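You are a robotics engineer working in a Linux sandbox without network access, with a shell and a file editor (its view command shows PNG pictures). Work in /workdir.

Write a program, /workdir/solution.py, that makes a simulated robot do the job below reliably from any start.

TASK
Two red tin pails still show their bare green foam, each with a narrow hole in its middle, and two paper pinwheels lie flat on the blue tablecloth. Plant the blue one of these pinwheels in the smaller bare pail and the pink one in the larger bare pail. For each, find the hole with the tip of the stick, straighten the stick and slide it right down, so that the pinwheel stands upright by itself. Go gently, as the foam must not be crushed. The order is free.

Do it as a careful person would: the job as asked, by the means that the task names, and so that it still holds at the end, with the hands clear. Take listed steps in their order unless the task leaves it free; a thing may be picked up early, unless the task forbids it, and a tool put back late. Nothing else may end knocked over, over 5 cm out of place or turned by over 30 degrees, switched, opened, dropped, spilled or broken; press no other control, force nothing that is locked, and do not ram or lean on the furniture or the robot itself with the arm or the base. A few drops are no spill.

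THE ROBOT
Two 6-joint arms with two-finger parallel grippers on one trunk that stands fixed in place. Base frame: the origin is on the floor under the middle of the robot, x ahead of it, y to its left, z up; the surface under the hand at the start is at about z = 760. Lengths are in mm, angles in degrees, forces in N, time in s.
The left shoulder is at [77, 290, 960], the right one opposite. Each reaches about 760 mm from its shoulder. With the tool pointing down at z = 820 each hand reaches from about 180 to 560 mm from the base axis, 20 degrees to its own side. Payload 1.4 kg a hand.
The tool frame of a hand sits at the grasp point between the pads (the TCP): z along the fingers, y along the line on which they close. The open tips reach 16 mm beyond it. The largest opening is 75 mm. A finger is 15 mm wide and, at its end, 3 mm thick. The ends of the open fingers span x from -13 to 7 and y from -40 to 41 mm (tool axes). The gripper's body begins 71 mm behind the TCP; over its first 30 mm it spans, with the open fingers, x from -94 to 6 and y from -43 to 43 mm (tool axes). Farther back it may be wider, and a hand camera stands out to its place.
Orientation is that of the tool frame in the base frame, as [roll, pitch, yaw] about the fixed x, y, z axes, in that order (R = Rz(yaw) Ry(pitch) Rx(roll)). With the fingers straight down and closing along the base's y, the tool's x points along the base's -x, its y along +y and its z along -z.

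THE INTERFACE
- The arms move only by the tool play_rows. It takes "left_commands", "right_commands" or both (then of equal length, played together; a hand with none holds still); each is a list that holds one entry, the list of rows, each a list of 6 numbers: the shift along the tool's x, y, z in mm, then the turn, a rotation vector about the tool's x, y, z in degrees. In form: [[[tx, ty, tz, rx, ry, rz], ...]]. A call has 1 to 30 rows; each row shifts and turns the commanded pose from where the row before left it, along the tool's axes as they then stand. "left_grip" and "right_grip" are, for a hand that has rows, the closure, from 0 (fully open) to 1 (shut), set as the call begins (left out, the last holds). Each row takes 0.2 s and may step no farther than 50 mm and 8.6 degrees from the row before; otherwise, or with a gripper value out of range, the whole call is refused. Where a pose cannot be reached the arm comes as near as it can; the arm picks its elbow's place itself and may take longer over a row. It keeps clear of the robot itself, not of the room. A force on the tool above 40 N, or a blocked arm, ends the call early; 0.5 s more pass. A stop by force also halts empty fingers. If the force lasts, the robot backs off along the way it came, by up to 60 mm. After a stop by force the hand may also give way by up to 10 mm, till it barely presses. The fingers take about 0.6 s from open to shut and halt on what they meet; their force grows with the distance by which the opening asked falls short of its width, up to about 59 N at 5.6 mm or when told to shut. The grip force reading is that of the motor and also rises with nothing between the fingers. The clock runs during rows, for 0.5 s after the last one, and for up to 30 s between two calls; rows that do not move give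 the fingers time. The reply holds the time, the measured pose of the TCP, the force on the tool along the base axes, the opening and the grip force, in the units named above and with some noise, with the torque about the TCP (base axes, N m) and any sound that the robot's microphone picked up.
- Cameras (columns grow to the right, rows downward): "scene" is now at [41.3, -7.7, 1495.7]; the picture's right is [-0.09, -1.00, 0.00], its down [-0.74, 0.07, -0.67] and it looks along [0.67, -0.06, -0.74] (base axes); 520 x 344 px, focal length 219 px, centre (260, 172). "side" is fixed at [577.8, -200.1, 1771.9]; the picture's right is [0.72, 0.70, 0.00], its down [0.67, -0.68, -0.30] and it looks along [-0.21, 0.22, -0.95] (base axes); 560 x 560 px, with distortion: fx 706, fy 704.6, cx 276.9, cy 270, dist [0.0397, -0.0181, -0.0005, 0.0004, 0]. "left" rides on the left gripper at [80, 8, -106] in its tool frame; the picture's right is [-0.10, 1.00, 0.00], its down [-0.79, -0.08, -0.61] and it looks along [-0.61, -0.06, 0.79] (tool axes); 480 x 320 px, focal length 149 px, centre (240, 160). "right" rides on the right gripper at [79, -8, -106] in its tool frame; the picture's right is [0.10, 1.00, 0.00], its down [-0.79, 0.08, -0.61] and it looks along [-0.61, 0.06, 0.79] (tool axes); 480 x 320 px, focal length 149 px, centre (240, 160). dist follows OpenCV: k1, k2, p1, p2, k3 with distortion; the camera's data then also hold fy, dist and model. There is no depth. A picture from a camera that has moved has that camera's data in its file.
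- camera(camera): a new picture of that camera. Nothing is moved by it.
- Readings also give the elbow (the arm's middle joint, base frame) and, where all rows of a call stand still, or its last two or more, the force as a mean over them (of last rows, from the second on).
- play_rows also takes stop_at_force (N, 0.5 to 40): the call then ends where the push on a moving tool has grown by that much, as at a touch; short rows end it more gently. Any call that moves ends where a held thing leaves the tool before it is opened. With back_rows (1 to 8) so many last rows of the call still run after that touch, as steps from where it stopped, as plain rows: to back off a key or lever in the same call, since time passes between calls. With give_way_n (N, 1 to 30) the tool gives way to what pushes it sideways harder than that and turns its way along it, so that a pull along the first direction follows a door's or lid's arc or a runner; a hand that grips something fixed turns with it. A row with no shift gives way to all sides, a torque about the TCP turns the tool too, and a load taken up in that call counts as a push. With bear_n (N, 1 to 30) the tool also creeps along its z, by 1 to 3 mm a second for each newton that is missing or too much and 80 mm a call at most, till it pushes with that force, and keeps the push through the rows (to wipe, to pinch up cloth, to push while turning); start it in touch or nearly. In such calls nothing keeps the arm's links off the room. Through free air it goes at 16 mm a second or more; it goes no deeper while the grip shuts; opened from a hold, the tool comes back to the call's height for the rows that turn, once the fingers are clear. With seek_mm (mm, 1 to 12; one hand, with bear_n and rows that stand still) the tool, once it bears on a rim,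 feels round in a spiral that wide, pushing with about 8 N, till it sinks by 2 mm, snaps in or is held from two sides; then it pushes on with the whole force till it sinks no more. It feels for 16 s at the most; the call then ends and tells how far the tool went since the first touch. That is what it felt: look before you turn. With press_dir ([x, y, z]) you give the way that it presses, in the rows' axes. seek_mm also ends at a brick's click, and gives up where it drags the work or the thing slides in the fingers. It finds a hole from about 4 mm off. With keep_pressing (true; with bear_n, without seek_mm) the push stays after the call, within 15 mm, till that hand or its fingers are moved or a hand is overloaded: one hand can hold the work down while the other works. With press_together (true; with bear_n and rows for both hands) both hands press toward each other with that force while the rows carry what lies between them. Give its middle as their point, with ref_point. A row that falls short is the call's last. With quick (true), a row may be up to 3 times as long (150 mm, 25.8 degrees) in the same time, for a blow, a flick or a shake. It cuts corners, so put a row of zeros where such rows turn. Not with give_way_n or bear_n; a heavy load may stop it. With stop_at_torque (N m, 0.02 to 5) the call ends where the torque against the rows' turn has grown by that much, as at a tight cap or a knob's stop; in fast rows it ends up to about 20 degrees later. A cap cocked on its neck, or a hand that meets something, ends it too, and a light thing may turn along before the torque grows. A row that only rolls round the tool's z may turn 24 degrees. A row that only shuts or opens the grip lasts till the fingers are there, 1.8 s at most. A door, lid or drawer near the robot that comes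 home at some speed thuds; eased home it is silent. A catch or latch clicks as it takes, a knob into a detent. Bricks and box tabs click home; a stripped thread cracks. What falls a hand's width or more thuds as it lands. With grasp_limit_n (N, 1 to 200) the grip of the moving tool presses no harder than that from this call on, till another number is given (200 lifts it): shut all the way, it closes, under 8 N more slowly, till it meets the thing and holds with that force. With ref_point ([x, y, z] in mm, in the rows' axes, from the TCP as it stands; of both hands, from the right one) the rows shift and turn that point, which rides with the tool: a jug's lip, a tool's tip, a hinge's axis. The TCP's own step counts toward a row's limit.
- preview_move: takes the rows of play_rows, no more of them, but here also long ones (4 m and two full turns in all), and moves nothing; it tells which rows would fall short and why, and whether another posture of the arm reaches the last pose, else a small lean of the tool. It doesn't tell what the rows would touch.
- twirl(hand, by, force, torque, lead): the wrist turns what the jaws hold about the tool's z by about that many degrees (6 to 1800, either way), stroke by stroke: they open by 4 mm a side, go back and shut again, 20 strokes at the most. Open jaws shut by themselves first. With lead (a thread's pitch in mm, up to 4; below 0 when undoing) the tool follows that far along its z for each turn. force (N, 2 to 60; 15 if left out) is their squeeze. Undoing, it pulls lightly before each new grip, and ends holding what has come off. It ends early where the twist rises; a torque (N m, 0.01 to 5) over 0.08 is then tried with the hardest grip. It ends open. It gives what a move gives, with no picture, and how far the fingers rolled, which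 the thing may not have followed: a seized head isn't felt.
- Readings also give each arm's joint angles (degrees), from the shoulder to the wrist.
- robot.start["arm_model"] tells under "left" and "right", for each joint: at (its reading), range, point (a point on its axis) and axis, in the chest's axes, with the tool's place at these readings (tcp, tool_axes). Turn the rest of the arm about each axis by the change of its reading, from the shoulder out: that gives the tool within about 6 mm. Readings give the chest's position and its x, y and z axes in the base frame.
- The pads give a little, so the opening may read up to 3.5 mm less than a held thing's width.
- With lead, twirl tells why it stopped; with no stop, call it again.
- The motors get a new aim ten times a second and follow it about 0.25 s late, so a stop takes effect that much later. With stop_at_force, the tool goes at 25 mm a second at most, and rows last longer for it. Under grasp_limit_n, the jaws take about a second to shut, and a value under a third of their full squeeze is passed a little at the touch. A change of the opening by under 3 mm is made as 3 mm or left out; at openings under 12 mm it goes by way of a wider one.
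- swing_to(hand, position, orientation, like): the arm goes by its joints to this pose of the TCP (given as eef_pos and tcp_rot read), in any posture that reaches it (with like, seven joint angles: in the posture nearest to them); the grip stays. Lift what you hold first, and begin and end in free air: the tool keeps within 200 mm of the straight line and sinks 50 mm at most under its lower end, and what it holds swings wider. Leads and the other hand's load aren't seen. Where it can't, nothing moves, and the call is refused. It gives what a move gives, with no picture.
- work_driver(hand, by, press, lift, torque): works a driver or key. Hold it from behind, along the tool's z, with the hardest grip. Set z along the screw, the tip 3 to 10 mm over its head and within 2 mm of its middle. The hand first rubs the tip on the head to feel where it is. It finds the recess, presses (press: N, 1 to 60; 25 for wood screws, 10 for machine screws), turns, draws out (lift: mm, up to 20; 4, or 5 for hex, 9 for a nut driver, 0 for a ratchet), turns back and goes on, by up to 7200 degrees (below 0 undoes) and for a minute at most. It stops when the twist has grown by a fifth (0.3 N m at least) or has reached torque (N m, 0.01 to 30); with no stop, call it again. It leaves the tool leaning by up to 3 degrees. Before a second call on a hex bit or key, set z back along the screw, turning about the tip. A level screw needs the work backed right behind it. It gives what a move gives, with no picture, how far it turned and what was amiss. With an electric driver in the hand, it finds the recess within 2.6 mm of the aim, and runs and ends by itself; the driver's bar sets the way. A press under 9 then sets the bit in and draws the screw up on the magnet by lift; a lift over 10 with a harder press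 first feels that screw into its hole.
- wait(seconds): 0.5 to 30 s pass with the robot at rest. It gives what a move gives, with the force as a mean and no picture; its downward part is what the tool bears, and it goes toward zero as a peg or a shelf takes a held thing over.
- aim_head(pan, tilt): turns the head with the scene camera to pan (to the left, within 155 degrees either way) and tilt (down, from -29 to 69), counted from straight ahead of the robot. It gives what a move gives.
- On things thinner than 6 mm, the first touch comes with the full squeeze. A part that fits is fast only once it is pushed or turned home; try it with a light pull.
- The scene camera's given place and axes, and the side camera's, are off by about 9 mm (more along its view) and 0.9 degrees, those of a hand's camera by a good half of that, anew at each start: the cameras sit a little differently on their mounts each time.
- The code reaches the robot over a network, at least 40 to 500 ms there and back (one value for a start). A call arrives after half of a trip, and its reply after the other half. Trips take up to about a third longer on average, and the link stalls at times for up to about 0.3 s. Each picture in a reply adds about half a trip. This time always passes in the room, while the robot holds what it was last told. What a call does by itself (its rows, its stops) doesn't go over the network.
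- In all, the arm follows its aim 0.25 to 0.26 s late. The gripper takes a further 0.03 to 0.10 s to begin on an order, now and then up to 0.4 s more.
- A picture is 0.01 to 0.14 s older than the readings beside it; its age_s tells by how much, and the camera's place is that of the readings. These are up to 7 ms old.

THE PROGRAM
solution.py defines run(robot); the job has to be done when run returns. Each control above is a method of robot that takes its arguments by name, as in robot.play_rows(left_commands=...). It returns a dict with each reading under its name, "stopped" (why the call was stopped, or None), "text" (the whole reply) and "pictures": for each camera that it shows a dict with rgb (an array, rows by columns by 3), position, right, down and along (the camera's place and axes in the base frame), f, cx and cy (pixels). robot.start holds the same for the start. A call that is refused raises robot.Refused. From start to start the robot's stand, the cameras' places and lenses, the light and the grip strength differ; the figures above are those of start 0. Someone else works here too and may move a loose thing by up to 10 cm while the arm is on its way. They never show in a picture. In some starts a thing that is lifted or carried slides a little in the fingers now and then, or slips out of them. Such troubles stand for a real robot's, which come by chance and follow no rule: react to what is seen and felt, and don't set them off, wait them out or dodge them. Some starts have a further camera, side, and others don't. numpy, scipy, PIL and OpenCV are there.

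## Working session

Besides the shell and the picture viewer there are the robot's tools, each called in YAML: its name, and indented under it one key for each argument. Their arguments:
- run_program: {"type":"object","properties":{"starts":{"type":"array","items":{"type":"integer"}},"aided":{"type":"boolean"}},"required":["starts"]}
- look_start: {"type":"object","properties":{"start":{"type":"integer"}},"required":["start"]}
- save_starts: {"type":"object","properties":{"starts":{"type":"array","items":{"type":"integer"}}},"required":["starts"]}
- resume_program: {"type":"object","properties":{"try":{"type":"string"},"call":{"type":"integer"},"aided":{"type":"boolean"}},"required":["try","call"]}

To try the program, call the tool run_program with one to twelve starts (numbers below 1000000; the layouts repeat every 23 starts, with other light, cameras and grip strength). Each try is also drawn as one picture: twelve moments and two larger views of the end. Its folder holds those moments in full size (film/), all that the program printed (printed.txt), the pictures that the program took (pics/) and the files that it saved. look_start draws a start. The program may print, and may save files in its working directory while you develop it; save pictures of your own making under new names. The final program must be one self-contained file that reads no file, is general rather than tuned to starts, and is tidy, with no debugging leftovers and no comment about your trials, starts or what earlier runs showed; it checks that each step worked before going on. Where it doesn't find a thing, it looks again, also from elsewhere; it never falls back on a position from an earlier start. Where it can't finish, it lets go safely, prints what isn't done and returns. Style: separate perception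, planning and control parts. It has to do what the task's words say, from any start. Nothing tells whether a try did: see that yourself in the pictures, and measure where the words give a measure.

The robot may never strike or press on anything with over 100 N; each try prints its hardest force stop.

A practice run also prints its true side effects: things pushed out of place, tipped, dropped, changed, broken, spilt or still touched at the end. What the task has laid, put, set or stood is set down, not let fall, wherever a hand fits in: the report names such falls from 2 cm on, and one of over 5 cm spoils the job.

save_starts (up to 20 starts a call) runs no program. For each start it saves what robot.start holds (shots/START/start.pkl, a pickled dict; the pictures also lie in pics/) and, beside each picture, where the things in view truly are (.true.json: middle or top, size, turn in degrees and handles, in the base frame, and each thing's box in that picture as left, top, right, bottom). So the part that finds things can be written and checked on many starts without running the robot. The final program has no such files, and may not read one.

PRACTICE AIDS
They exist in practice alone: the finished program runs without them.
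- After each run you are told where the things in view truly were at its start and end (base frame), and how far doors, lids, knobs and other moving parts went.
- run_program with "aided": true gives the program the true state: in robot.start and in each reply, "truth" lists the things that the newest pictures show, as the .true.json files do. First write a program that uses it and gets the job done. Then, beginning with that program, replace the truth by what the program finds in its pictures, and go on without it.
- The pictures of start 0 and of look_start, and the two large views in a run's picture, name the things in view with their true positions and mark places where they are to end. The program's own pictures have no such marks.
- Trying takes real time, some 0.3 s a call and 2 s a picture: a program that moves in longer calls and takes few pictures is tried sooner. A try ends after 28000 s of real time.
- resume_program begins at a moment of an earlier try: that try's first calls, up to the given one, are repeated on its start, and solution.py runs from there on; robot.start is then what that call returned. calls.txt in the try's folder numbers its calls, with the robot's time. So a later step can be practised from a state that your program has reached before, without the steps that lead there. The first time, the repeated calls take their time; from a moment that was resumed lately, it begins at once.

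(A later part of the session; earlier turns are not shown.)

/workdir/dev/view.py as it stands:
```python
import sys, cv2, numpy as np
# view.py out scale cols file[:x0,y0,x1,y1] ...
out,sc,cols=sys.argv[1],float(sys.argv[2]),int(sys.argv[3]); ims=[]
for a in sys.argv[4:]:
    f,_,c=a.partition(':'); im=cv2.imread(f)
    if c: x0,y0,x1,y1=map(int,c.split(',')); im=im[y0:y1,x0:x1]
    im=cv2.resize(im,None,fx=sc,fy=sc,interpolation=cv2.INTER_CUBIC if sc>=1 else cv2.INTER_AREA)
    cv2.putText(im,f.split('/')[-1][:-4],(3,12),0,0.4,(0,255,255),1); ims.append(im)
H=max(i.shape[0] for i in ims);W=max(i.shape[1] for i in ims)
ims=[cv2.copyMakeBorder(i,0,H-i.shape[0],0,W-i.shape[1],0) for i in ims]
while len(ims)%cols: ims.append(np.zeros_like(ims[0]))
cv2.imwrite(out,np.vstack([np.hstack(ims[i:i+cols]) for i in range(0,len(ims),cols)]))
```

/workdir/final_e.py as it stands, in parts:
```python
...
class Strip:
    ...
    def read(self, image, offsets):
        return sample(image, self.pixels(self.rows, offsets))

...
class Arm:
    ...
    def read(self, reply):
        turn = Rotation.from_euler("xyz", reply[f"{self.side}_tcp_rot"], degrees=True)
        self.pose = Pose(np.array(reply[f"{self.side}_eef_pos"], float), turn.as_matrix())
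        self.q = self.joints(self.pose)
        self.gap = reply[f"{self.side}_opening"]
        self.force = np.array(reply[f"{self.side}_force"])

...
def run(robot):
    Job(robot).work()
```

View /workdir/m.png

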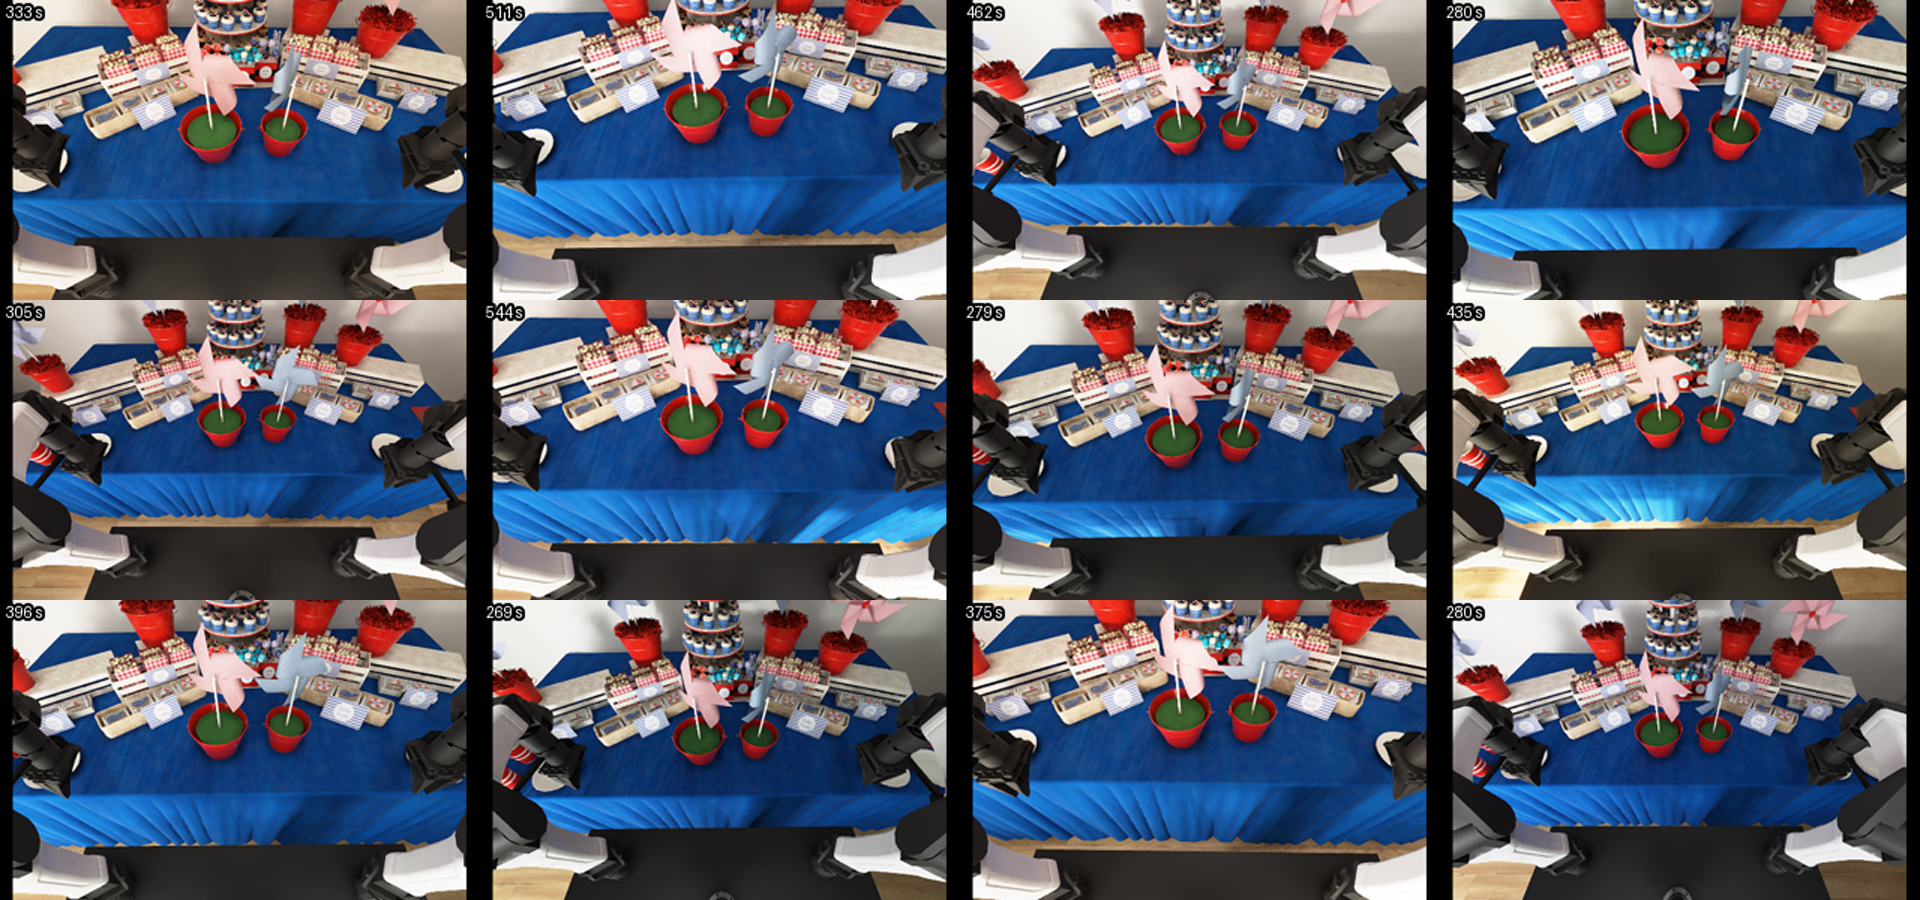

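run_program:
  starts: [8292,8293,8295,8297,8299,8302,9200,9201,9203,9204,9207,9210]

```text
start 8292: the program ran to its end; ended at 360 s after 308 calls; force stops 0; side effects: none; picture: runs/047_start8292/film.png
truly, at the start (base frame, mm): small blue pinwheel middle [432.0, -240.0, 793.0], turned 5.0 degrees; medium pink pinwheel middle [485.0, 251.0, 797.0], turned -172.0 degrees; floral foam block middle [580.0, 90.0, 818.0], turned -88.0 degrees; medium tin pail middle [580.0, 90.0, 831.0], turned -90.0 degrees; right small pinwheel vanes middle [443.0, -372.0, 790.0], turned to 7.3 degrees (shut 0.0, open 360.0); floral foam block middle [600.0, -175.0, 810.0], turned -90.0 degrees; small tin pail middle [600.0, -175.0, 823.0], turned -90.0 degrees; left medium pinwheel vanes middle [465.0, 392.0, 793.0], turned to 9.2 degrees (shut 0.0, open 360.0); left medium pail handle middle [628.0, 90.0, 828.0], turned to -0.0 degrees (shut 0.0, open 276.0); right small pail handle middle [641.0, -175.0, 827.0], turned to -0.0 degrees (shut 0.0, open 266.0)
truly, at the end (base frame, mm): small blue pinwheel middle [606.0, -171.0, 930.0], turned 147.0 degrees; medium pink pinwheel middle [584.0, 87.0, 940.0], turned 57.0 degrees; medium left foam hole top [583.0, 88.0, 785.0], turned -87.0 degrees
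truly, parts that move: right small pinwheel vanes turns from 0 (shut) to 360 (open) degrees: 7.3 at the start, 6.5 to 7.5 on the way, 6.6 at the end; left medium pinwheel vanes turns from 0 (shut) to 360 (open) degrees: 9.2 at the start, 5.7 to 9.2 on the way, 5.7 at the end; left medium pail handle turns from 0 (shut) to 276 (open) degrees: -0 at the start, -0 to -0 on the way, -0 at the end; right small pail handle turns from 0 (shut) to 266 (open) degrees: -0 at the start, -0 to -0 on the way, -0 at the end

start 8293: the program ran to its end; ended at 469 s after 303 calls; force stops 0; side effects: none; picture: runs/047_start8293/film.png
truly, at the start (base frame, mm): small blue pinwheel middle [432.0, -240.0, 793.0], turned 5.0 degrees; medium pink pinwheel middle [485.0, 251.0, 797.0], turned -172.0 degrees; floral foam block middle [580.0, 90.0, 818.0], turned -88.0 degrees; medium tin pail middle [580.0, 90.0, 831.0], turned -90.0 degrees; right small pinwheel vanes middle [443.0, -372.0, 790.0], turned to 7.3 degrees (shut 0.0, open 360.0); left medium pinwheel vanes middle [465.0, 392.0, 793.0], turned to 9.2 degrees (shut 0.0, open 360.0); floral foam block middle [600.0, -175.0, 810.0], turned -90.0 degrees; small tin pail middle [600.0, -175.0, 823.0], turned -90.0 degrees; left medium pail handle middle [628.0, 90.0, 828.0], turned to -0.0 degrees (shut 0.0, open 276.0); right small pail handle middle [641.0, -175.0, 827.0], turned to -0.0 degrees (shut 0.0, open 266.0)
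truly, at the end (base frame, mm): small blue pinwheel middle [604.0, -174.0, 930.0], turned 93.0 degrees; medium pink pinwheel middle [583.0, 89.0, 940.0], turned 57.0 degrees; side plate middle [480.0, -740.0, 770.0], turned -90.0 degrees
truly, parts that move: right small pinwheel vanes turns from 0 (shut) to 360 (open) degrees: 7.3 at the start, 7.3 to 26.1 on the way, 26.1 at the end; left medium pinwheel vanes turns from 0 (shut) to 360 (open) degrees: 9.2 at the start, 7.6 to 11.1 on the way, 7.7 at the end; left medium pail handle turns from 0 (shut) to 276 (open) degrees: -0 at the start, -0 to -0 on the way, -0 at the end; right small pail handle turns from 0 (shut) to 266 (open) degrees: -0 at the start, -0 to -0 on the way, -0 at the end

start 8295: the program ran to its end; ended at 287 s after 197 calls; force stops 0; side effects: none; picture: runs/047_start8295/film.png
truly, at the start (base frame, mm): small blue pinwheel middle [432.0, -240.0, 793.0], turned 5.0 degrees; medium pink pinwheel middle [485.0, 251.0, 797.0], turned -172.0 degrees; floral foam block middle [580.0, 90.0, 818.0], turned -88.0 degrees; medium tin pail middle [580.0, 90.0, 831.0], turned -90.0 degrees; right small pinwheel vanes middle [443.0, -372.0, 790.0], turned to 7.3 degrees (shut 0.0, open 360.0); floral foam block middle [600.0, -175.0, 810.0], turned -90.0 degrees; small tin pail middle [600.0, -175.0, 823.0], turned -90.0 degrees; left medium pinwheel vanes middle [465.0, 392.0, 793.0], turned to 9.2 degrees (shut 0.0, open 360.0); left medium pail handle middle [628.0, 90.0, 828.0], turned to -0.0 degrees (shut 0.0, open 276.0); right small pail handle middle [641.0, -175.0, 827.0], turned to -0.0 degrees (shut 0.0, open 266.0)
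truly, at the end (base frame, mm): small blue pinwheel middle [601.0, -174.0, 930.0], turned 138.0 degrees; medium pink pinwheel middle [580.0, 89.0, 940.0], turned 56.0 degrees; medium left foam hole top [580.0, 90.0, 785.0], turned -87.0 degrees
truly, parts that move: right small pinwheel vanes turns from 0 (shut) to 360 (open) degrees: 7.3 at the start, 7.3 to 14 on the way, 13.9 at the end; left medium pinwheel vanes turns from 0 (shut) to 360 (open) degrees: 9.2 at the start, 7.9 to 9.2 on the way, 7.9 at the end; left medium pail handle turns from 0 (shut) to 276 (open) degrees: -0 at the start, -0 to -0 on the way, -0 at the end; right small pail handle turns from 0 (shut) to 266 (open) degrees: -0 at the start, -0 to -0 on the way, -0 at the end

start 8297: the program ran to its end; ended at 293 s after 204 calls; force stops 0; side effects: none; picture: runs/047_start8297/film.png
truly, at the start (base frame, mm): small blue pinwheel middle [432.0, -240.0, 793.0], turned 5.0 degrees; small right foam hole top [600.0, -175.0, 785.0], turned -90.0 degrees; medium pink pinwheel middle [485.0, 251.0, 797.0], turned -172.0 degrees; right small pinwheel vanes middle [443.0, -372.0, 790.0], turned to 7.3 degrees (shut 0.0, open 360.0); floral foam block middle [580.0, 90.0, 818.0], turned -88.0 degrees; medium tin pail middle [580.0, 90.0, 831.0], turned -90.0 degrees; left medium pinwheel vanes middle [465.0, 392.0, 793.0], turned to 9.2 degrees (shut 0.0, open 360.0); left medium pail handle middle [628.0, 90.0, 828.0], turned to -0.0 degrees (shut 0.0, open 276.0); side plate middle [480.0, -740.0, 770.0], turned -90.0 degrees
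truly, at the end (base frame, mm): small blue pinwheel middle [600.0, -175.0, 930.0], turned 139.0 degrees; small right foam hole top [599.0, -177.0, 785.0], turned -88.0 degrees; medium pink pinwheel middle [581.0, 89.0, 940.0], turned 57.0 degrees
truly, parts that move: right small pinwheel vanes turns from 0 (shut) to 360 (open) degrees: 7.3 at the start, 6.7 to 11.8 on the way, 11.8 at the end; left medium pinwheel vanes turns from 0 (shut) to 360 (open) degrees: 9.2 at the start, 5.8 to 9.2 on the way, 5.8 at the end; left medium pail handle turns from 0 (shut) to 276 (open) degrees: -0 at the start, -0 to -0 on the way, -0 at the end; right small pail handle turns from 0 (shut) to 266 (open) degrees: -0 at the start, -0 to -0 on the way, -0 at the end

start 8299: the program ran to its end; ended at 483 s after 254 calls; force stops 0; side effects: none; picture: runs/047_start8299/film.png
truly, at the start (base frame, mm): small blue pinwheel middle [432.0, -240.0, 793.0], turned 5.0 degrees; medium pink pinwheel middle [485.0, 251.0, 797.0], turned -172.0 degrees; right small pinwheel vanes middle [443.0, -372.0, 790.0], turned to 7.3 degrees (shut 0.0, open 360.0); floral foam block middle [580.0, 90.0, 818.0], turned -88.0 degrees; medium tin pail middle [580.0, 90.0, 831.0], turned -90.0 degrees; left medium pail handle middle [628.0, 90.0, 828.0], turned to -0.0 degrees (shut 0.0, open 276.0); side plate middle [480.0, -740.0, 770.0], turned -90.0 degrees; left medium pinwheel vanes middle [465.0, 392.0, 793.0], turned to 9.2 degrees (shut 0.0, open 360.0)
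truly, at the end (base frame, mm): small blue pinwheel middle [602.0, -174.0, 930.0], turned 127.0 degrees; medium pink pinwheel middle [582.0, 89.0, 940.0], turned 41.0 degrees
truly, parts that move: right small pinwheel vanes turns from 0 (shut) to 360 (open) degrees: 7.3 at the start, 6 to 13.2 on the way, 13.2 at the end; left medium pail handle turns from 0 (shut) to 276 (open) degrees: -0 at the start, -0 to -0 on the way, -0 at the end; left medium pinwheel vanes turns from 0 (shut) to 360 (open) degrees: 9.2 at the start, 7.3 to 19 on the way, 15.3 at the end; right small pail handle turns from 0 (shut) to 266 (open) degrees: -0 at the start, -0 to -0 on the way, -0 at the end

start 8302: the program ran to its end; ended at 414 s after 287 calls; force stops 0; side effects: none; picture: runs/047_start8302/film.png
truly, at the start (base frame, mm): small blue pinwheel middle [432.0, -240.0, 793.0], turned 5.0 degrees; medium pink pinwheel middle [485.0, 251.0, 797.0], turned -172.0 degrees; right small pinwheel vanes middle [443.0, -372.0, 790.0], turned to 7.3 degrees (shut 0.0, open 360.0); floral foam block middle [600.0, -175.0, 810.0], turned -90.0 degrees; small tin pail middle [600.0, -175.0, 823.0], turned -90.0 degrees; floral foam block middle [580.0, 90.0, 818.0], turned -88.0 degrees; medium tin pail middle [580.0, 90.0, 831.0], turned -90.0 degrees; right small pail handle middle [641.0, -175.0, 827.0], turned to -0.0 degrees (shut 0.0, open 266.0); left medium pail handle middle [628.0, 90.0, 828.0], turned to -0.0 degrees (shut 0.0, open 276.0); left medium pinwheel vanes middle [465.0, 392.0, 793.0], turned to 9.2 degrees (shut 0.0, open 360.0)
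truly, at the end (base frame, mm): small blue pinwheel middle [602.0, -174.0, 930.0], turned 125.0 degrees; medium pink pinwheel middle [579.0, 89.0, 940.0], turned 99.0 degrees
truly, parts that move: right small pinwheel vanes turns from 0 (shut) to 360 (open) degrees: 7.3 at the start, 5 to 11.4 on the way, 10.2 at the end; right small pail handle turns from 0 (shut) to 266 (open) degrees: -0 at the start, -0 to -0 on the way, -0 at the end; left medium pail handle turns from 0 (shut) to 276 (open) degrees: -0 at the start, -0 to -0 on the way, -0 at the end; left medium pinwheel vanes turns from 0 (shut) to 360 (open) degrees: 9.2 at the start, -18.5 to 9.2 on the way, -11 at the end

start 9200: the program ran to its end; ended at 307 s after 197 calls; force stops 0; side effects: none; picture: runs/047_start9200/film.png
truly, at the start (base frame, mm): small blue pinwheel middle [382.0, -240.0, 793.0], turned 5.0 degrees; small right foam hole top [550.0, -175.0, 785.0], turned -90.0 degrees; medium pink pinwheel middle [435.0, 251.0, 797.0], turned -172.0 degrees; floral foam block middle [550.0, -175.0, 810.0], turned -90.0 degrees; small tin pail middle [550.0, -175.0, 823.0], turned -90.0 degrees; floral foam block middle [530.0, 90.0, 818.0], turned -88.0 degrees; medium tin pail middle [530.0, 90.0, 831.0], turned -90.0 degrees; right small pinwheel vanes middle [393.0, -372.0, 790.0], turned to 7.3 degrees (shut 0.0, open 360.0); right small pail handle middle [591.0, -175.0, 827.0], turned to -0.0 degrees (shut 0.0, open 266.0); left medium pail handle middle [578.0, 90.0, 828.0], turned to -0.0 degrees (shut 0.0, open 276.0); left medium pinwheel vanes middle [415.0, 392.0, 793.0], turned to 9.2 degrees (shut 0.0, open 360.0)
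truly, at the end (base frame, mm): small blue pinwheel middle [550.0, -175.0, 930.0], turned 131.0 degrees; small right foam hole top [550.0, -176.0, 785.0], turned -92.0 degrees; medium pink pinwheel middle [532.0, 89.0, 940.0], turned 44.0 degrees; right small pinwheel vanes middle [571.0, -158.0, 1060.0], turned to 13.5 degrees (shut 0.0, open 360.0); side plate middle [430.0, 740.0, 770.0], turned -90.0 degrees; side plate middle [430.0, -740.0, 770.0], turned -90.0 degrees; floral foam block middle [550.0, -176.0, 810.0], turned -92.0 degrees; small tin pail middle [550.0, -175.0, 823.0], turned -90.0 degrees
truly, parts that move: right small pinwheel vanes turns from 0 (shut) to 360 (open) degrees: 7.3 at the start, 7 to 13.6 on the way, 13.5 at the end; right small pail handle turns from 0 (shut) to 266 (open) degrees: -0 at the start, -0 to -0 on the way, -0 at the end; left medium pail handle turns from 0 (shut) to 276 (open) degrees: -0 at the start, -0 to -0 on the way, -0 at the end; left medium pinwheel vanes turns from 0 (shut) to 360 (open) degrees: 9.2 at the start, 7.8 to 9.2 on the way, 7.8 at the end

start 9201: the program ran to its end; ended at 283 s after 209 calls; force stops 0; side effects: none; picture: runs/047_start9201/film.png
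truly, at the start (base frame, mm): small blue pinwheel middle [482.0, -240.0, 793.0], turned 5.0 degrees; medium pink pinwheel middle [535.0, 251.0, 797.0], turned -172.0 degrees; right small pinwheel vanes middle [493.0, -372.0, 790.0], turned to 7.3 degrees (shut 0.0, open 360.0); floral foam block middle [630.0, 90.0, 818.0], turned -88.0 degrees; medium tin pail middle [630.0, 90.0, 831.0], turned -90.0 degrees
truly, at the end (base frame, mm): small blue pinwheel middle [656.0, -173.0, 930.0], turned 99.0 degrees; medium pink pinwheel middle [630.0, 89.0, 940.0], turned 91.0 degrees
truly, parts that move: right small pinwheel vanes turns from 0 (shut) to 360 (open) degrees: 7.3 at the start, 4.9 to 9.9 on the way, 9.9 at the end; left medium pinwheel vanes turns from 0 (shut) to 360 (open) degrees: 9.2 at the start, 1.1 to 9.2 on the way, 1.1 at the end; left medium pail handle turns from 0 (shut) to 276 (open) degrees: -0 at the start, -0 to -0 on the way, -0 at the end; right small pail handle turns from 0 (shut) to 266 (open) degrees: -0 at the start, -0 to -0 on the way, -0 at the end

start 9203: the program ran to its end; ended at 435 s after 373 calls; force stops 0; side effects: none; picture: runs/047_start9203/film.png
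truly, at the start (base frame, mm): small blue pinwheel middle [382.0, -240.0, 793.0], turned 5.0 degrees; medium pink pinwheel middle [435.0, 251.0, 797.0], turned -172.0 degrees; floral foam block middle [550.0, -175.0, 810.0], turned -90.0 degrees; right small pinwheel vanes middle [393.0, -372.0, 790.0], turned to 7.3 degrees (shut 0.0, open 360.0); small tin pail middle [550.0, -175.0, 823.0], turned -90.0 degrees; floral foam block middle [530.0, 90.0, 818.0], turned -88.0 degrees; medium tin pail middle [530.0, 90.0, 831.0], turned -90.0 degrees; right small pail handle middle [591.0, -175.0, 827.0], turned to -0.0 degrees (shut 0.0, open 266.0); left medium pail handle middle [578.0, 90.0, 828.0], turned to -0.0 degrees (shut 0.0, open 276.0); left medium pinwheel vanes middle [415.0, 392.0, 793.0], turned to 9.2 degrees (shut 0.0, open 360.0)
truly, at the end (base frame, mm): small blue pinwheel middle [554.0, -171.0, 930.0], turned 157.0 degrees; medium pink pinwheel middle [534.0, 91.0, 940.0], turned 59.0 degrees; right small pinwheel vanes middle [565.0, -145.0, 1059.0], turned to 8.1 degrees (shut 0.0, open 360.0); side plate middle [430.0, 740.0, 770.0], turned -90.0 degrees; small tin pail middle [550.0, -175.0, 823.0], turned -90.0 degrees; floral foam block middle [553.0, -172.0, 810.0], turned -89.0 degrees; side plate middle [430.0, -740.0, 770.0], turned -90.0 degrees
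truly, parts that move: right small pinwheel vanes turns from 0 (shut) to 360 (open) degrees: 7.3 at the start, 7.3 to 8.1 on the way, 8.1 at the end; right small pail handle turns from 0 (shut) to 266 (open) degrees: -0 at the start, -0 to -0 on the way, -0 at the end; left medium pail handle turns from 0 (shut) to 276 (open) degrees: -0 at the start, -0 to -0 on the way, -0 at the end; left medium pinwheel vanes turns from 0 (shut) to 360 (open) degrees: 9.2 at the start, 6.2 to 9.2 on the way, 6.3 at the end

start 9204: the program ran to its end; ended at 521 s after 430 calls; force stops 0; side effects: none; picture: runs/047_start9204/film.png
truly, at the start (base frame, mm): small blue pinwheel middle [482.0, -240.0, 793.0], turned 5.0 degrees; medium pink pinwheel middle [535.0, 251.0, 797.0], turned -172.0 degrees; medium left foam hole top [630.0, 90.0, 785.0], turned -88.0 degrees; right small pinwheel vanes middle [493.0, -372.0, 790.0], turned to 7.3 degrees (shut 0.0, open 360.0); floral foam block middle [630.0, 90.0, 818.0], turned -88.0 degrees; medium tin pail middle [630.0, 90.0, 831.0], turned -90.0 degrees
truly, at the end (base frame, mm): small blue pinwheel middle [649.0, -176.0, 930.0], turned 87.0 degrees; medium pink pinwheel middle [628.0, 90.0, 940.0], turned 68.0 degrees
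truly, parts that move: right small pinwheel vanes turns from 0 (shut) to 360 (open) degrees: 7.3 at the start, 7.3 to 16.5 on the way, 16.5 at the end; left medium pinwheel vanes turns from 0 (shut) to 360 (open) degrees: 9.2 at the start, -5.3 to 13.6 on the way, 11.5 at the end; left medium pail handle turns from 0 (shut) to 276 (open) degrees: -0 at the start, -0 to -0 on the way, -0 at the end; right small pail handle turns from 0 (shut) to 266 (open) degrees: -0 at the start, -0 to -0 on the way, -0 at the end

start 9207: the program ran to its end; ended at 533 s after 316 calls; force stops 0; side effects: none; picture: runs/047_start9207/film.png
truly, at the start (base frame, mm): small blue pinwheel middle [482.0, -240.0, 793.0], turned 5.0 degrees; medium pink pinwheel middle [535.0, 251.0, 797.0], turned -172.0 degrees; right small pinwheel vanes middle [493.0, -372.0, 790.0], turned to 7.3 degrees (shut 0.0, open 360.0); floral foam block middle [650.0, -175.0, 810.0], turned -90.0 degrees; small tin pail middle [650.0, -175.0, 823.0], turned -90.0 degrees; floral foam block middle [630.0, 90.0, 818.0], turned -88.0 degrees; medium tin pail middle [630.0, 90.0, 831.0], turned -90.0 degrees; right small pail handle middle [691.0, -175.0, 827.0], turned to -0.0 degrees (shut 0.0, open 266.0)
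truly, at the end (base frame, mm): small blue pinwheel middle [648.0, -174.0, 930.0], turned 97.0 degrees; medium pink pinwheel middle [630.0, 90.0, 940.0], turned 83.0 degrees; medium left foam hole top [629.0, 91.0, 785.0], turned -87.0 degrees
truly, parts that move: right small pinwheel vanes turns from 0 (shut) to 360 (open) degrees: 7.3 at the start, 3.5 to 29.6 on the way, 14 at the end; right small pail handle turns from 0 (shut) to 266 (open) degrees: -0 at the start, -0 to -0 on the way, -0 at the end; left medium pinwheel vanes turns from 0 (shut) to 360 (open) degrees: 9.2 at the start, 4.8 to 10 on the way, 7.5 at the end; left medium pail handle turns from 0 (shut) to 276 (open) degrees: -0 at the start, -0 to -0 on the way, -0 at the end

start 9210: the program ran to its end; ended at 276 s after 204 calls; force stops 0; side effects: none; picture: runs/047_start9210/film.png
truly, at the start (base frame, mm): small blue pinwheel middle [482.0, -240.0, 793.0], turned 5.0 degrees; medium pink pinwheel middle [535.0, 251.0, 797.0], turned -172.0 degrees; right small pinwheel vanes middle [493.0, -372.0, 790.0], turned to 7.3 degrees (shut 0.0, open 360.0); floral foam block middle [630.0, 90.0, 818.0], turned -88.0 degrees; medium tin pail middle [630.0, 90.0, 831.0], turned -90.0 degrees; left medium pinwheel vanes middle [515.0, 392.0, 793.0], turned to 9.2 degrees (shut 0.0, open 360.0); left medium pail handle middle [678.0, 90.0, 828.0], turned to -0.0 degrees (shut 0.0, open 276.0)
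truly, at the end (base frame, mm): small blue pinwheel middle [652.0, -174.0, 930.0], turned 124.0 degrees; medium pink pinwheel middle [630.0, 91.0, 940.0], turned 73.0 degrees
truly, parts that move: right small pinwheel vanes turns from 0 (shut) to 360 (open) degrees: 7.3 at the start, 5.5 to 10.1 on the way, 6.4 at the end; left medium pinwheel vanes turns from 0 (shut) to 360 (open) degrees: 9.2 at the start, 8 to 10.3 on the way, 8.3 at the end; left medium pail handle turns from 0 (shut) to 276 (open) degrees: -0 at the start, -0 to -0 on the way, -0 at the end; right small pail handle turns from 0 (shut) to 266 (open) degrees: -0 at the start, -0 to -0 on the way, -0 at the end
```

```bash
cd /workdir && cmp solution.py final_e.py && echo same; for d in runs/047_start*; do echo "${d#*start} printed: $(wc -c < $d/printed.txt) $(ls $d/pics | grep png | grep -v '^000' | sed 's/.*_//; s/.png//; s/left/l/; s/right/r/; s/scene/ S/' | tr -d '\n')"; done; python3 - <<'E'
import cv2, numpy as np, glob
ims=[cv2.imread(d+'/film.png')[400:600, 960:1280] for d in sorted(glob.glob('runs/047_start*'))]
ims=[cv2.resize(i,None,fx=1.3,fy=1.3,interpolation=cv2.INTER_CUBIC) for i in ims]
cv2.imwrite('m.png', np.vstack([np.hstack(ims[i:i+4]) for i in (0,4,8)]))
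import ast
t=ast.parse(open('solution.py').read()); src=open('solution.py').read()
import re
names=[n.name for n in ast.walk(t) if isinstance(n,(ast.FunctionDef,ast.ClassDef))]+[x.id for n in t.body if isinstance(n,ast.Assign) for x in n.targets if isinstance(x,ast.Name)]
print('unused:',[n for n in names if len(re.findall(r'\b'+n+r'\b',src))<2])
E
grep -n -i "trial\|start [0-9]\|earlier run\|debug" solution.py
```

```text
same
8292 printed: 0  Slllllllrlllrlrlrlrlrlrrr Srrrrrrrlrrrlrlrlrlrlrlrlrlrlll
8293 printed: 0  Slllllllrlllrlrlrrr Srrrrrrrlrrrlrlrlrlrlrlrlrlrlrlrlrlll
8295 printed: 0  Slllllllrlllrlrlrrr Srrrrrrrrrlrrrlrlrlll
8297 printed: 0  Slllllllllrlllrlrlrrr Srrrrrrrrrlrrrlrlrlll
8299 printed: 0  Slllll Srrrrrrrlrrrlrlrlll Slllllllrlllrlrlrrr
8302 printed: 0  Slllll Srrrrrrrrrlrrrlrlrlrlrlrlll Slllllllllrlllrlrlrrr
9200 printed: 0  Slllllllrlllrlrlrrr Srrrrrrrrrlrrrlrlrlll
9201 printed: 0  Slllllllllrlllrlrlrrr Srrrrrrrrrlrrrlrlrlll
9203 printed: 0  Slllllllrlllrlrlrrr Srrrrrrrlrrrlrlrlrlrlrlrlrlrlrlrlrlrlrlrlrlrlrlll
9204 printed: 0  Slllll Srrrrrrrlrrrlrlrlrlrlrlrlrlrlrlrlrlrlrlrlrlrlrlll Slllllllllrlllrlrlrrr
9207 printed: 0  Slllllllrlllrlrlrrr Srrrrr Srrrrr Srrrrrrrrrlrrrlrlrlll
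9210 printed: 0  Slllllllrlllrlrlrrr Srrrrrrrlrrrlrlrlll
unused: ['run']
```

View /workdir/m.png

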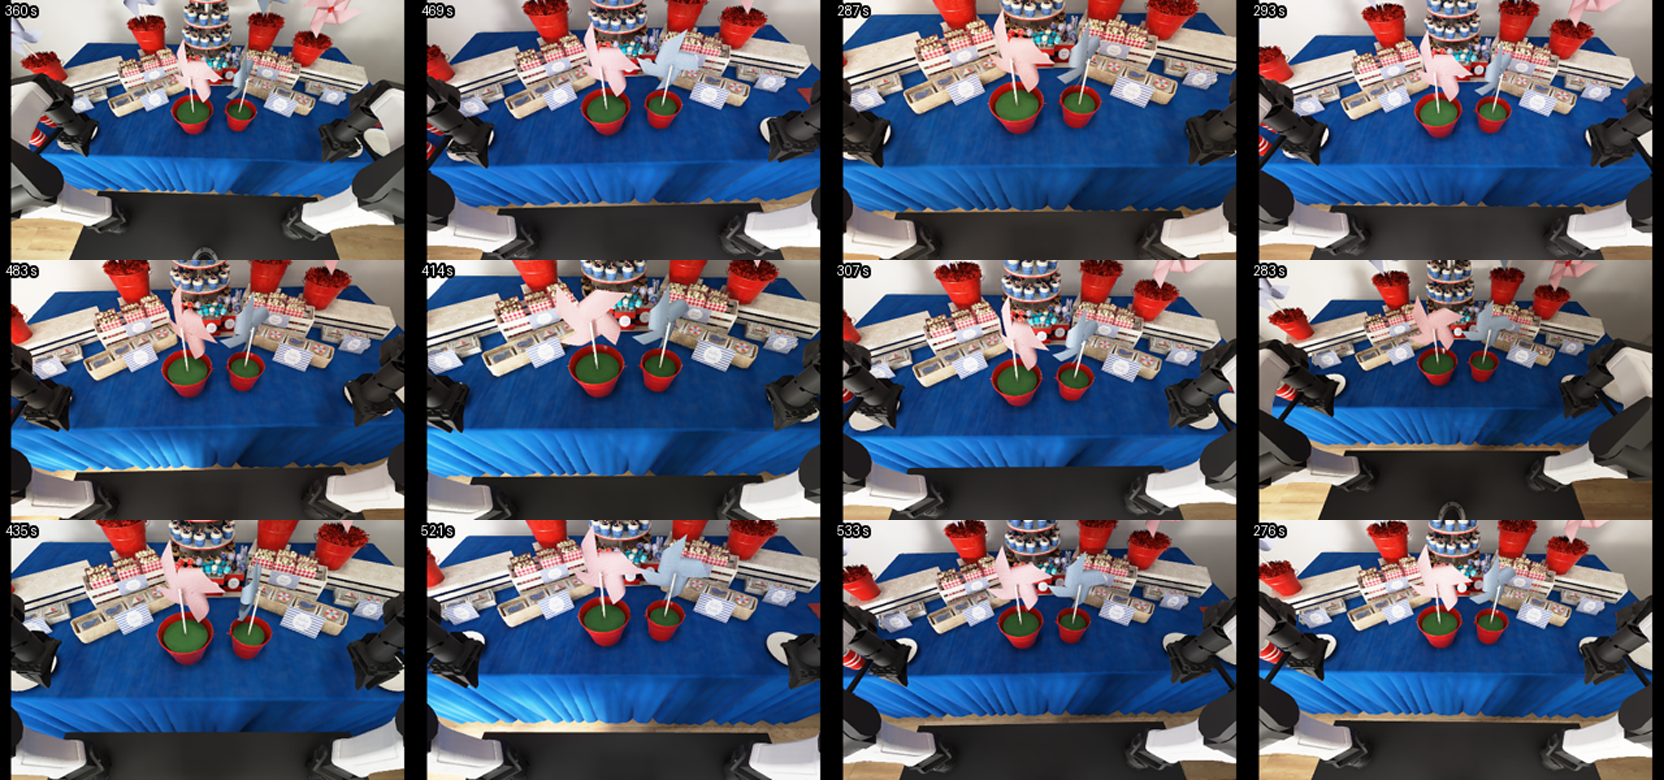

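```bash
cd /workdir && python3 - <<'E'
import glob,subprocess,os
num=lambda f:int(os.path.basename(f).split('_')[0]); out=[]
for d in sorted(glob.glob('runs/04[67]_start*')):
    fs=[f for f in sorted(glob.glob(d+'/pics/*.png'),key=num) if num(f)]
    S=[i for i,f in enumerate(fs) if 'scene' in f]
    for a,b in zip(S,S[1:]):
        if b-a==6: out+=[fs[b-2],fs[b-1]]; print(d,fs[b-1][-14:])
subprocess.run(['python3','dev/view.py','m.png','0.9','4']+out)
E
```

```text
runs/046_start8290 s/041_left.png
runs/047_start8299 s/047_left.png
runs/047_start8302 s/041_left.png
runs/047_start9204 s/043_left.png
runs/047_start9207 /161_right.png
runs/047_start9207 /227_right.png
```

View /workdir/m.png

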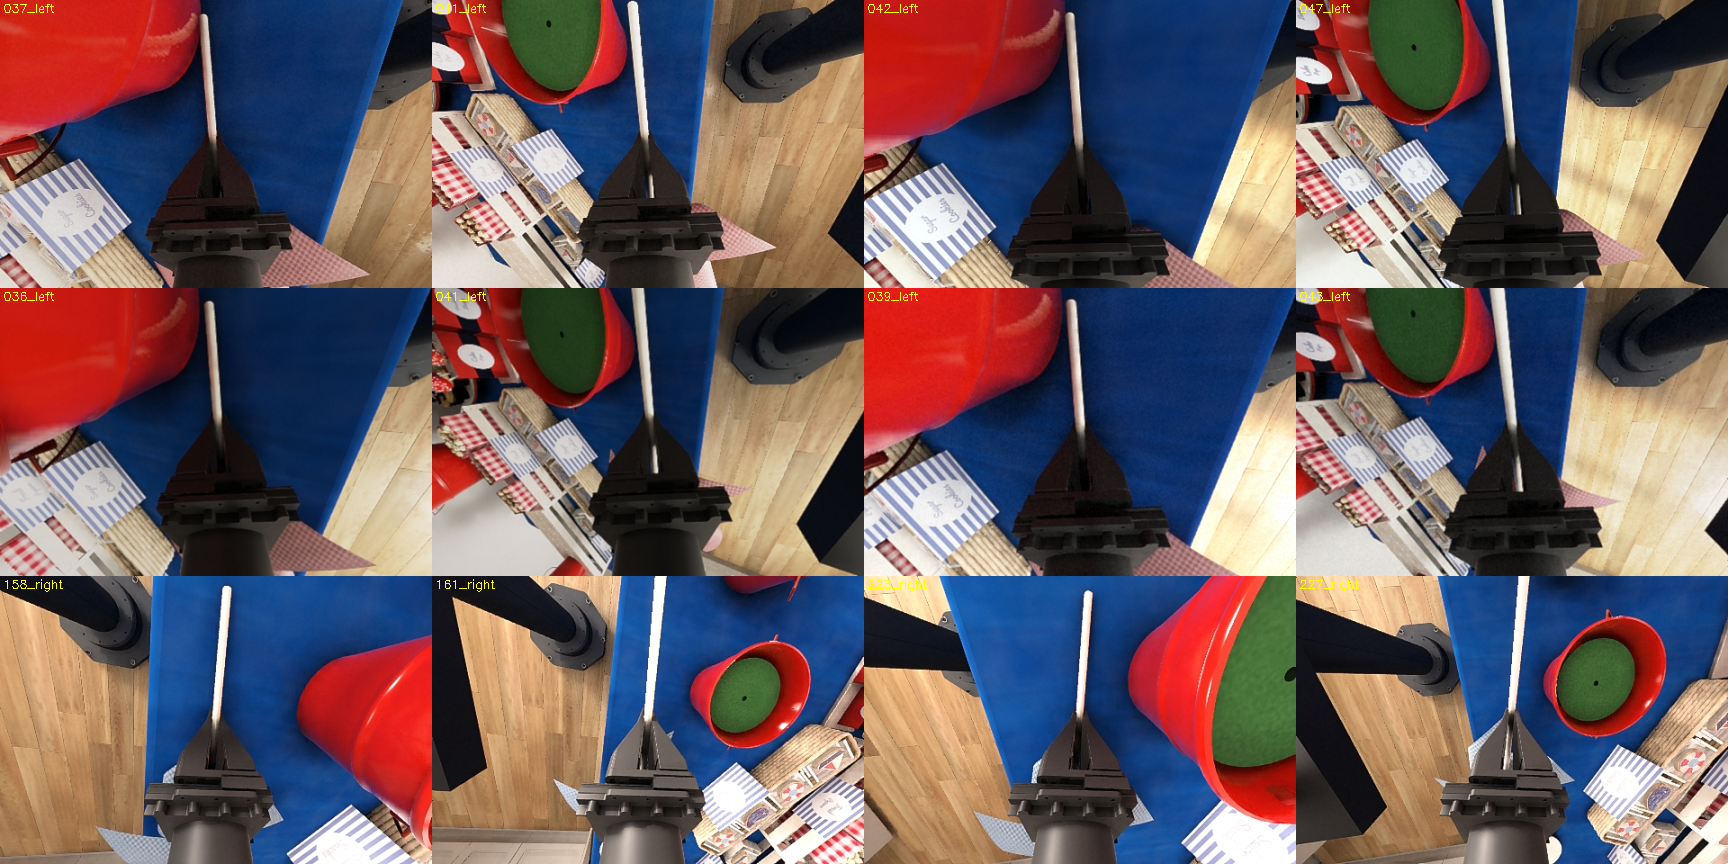

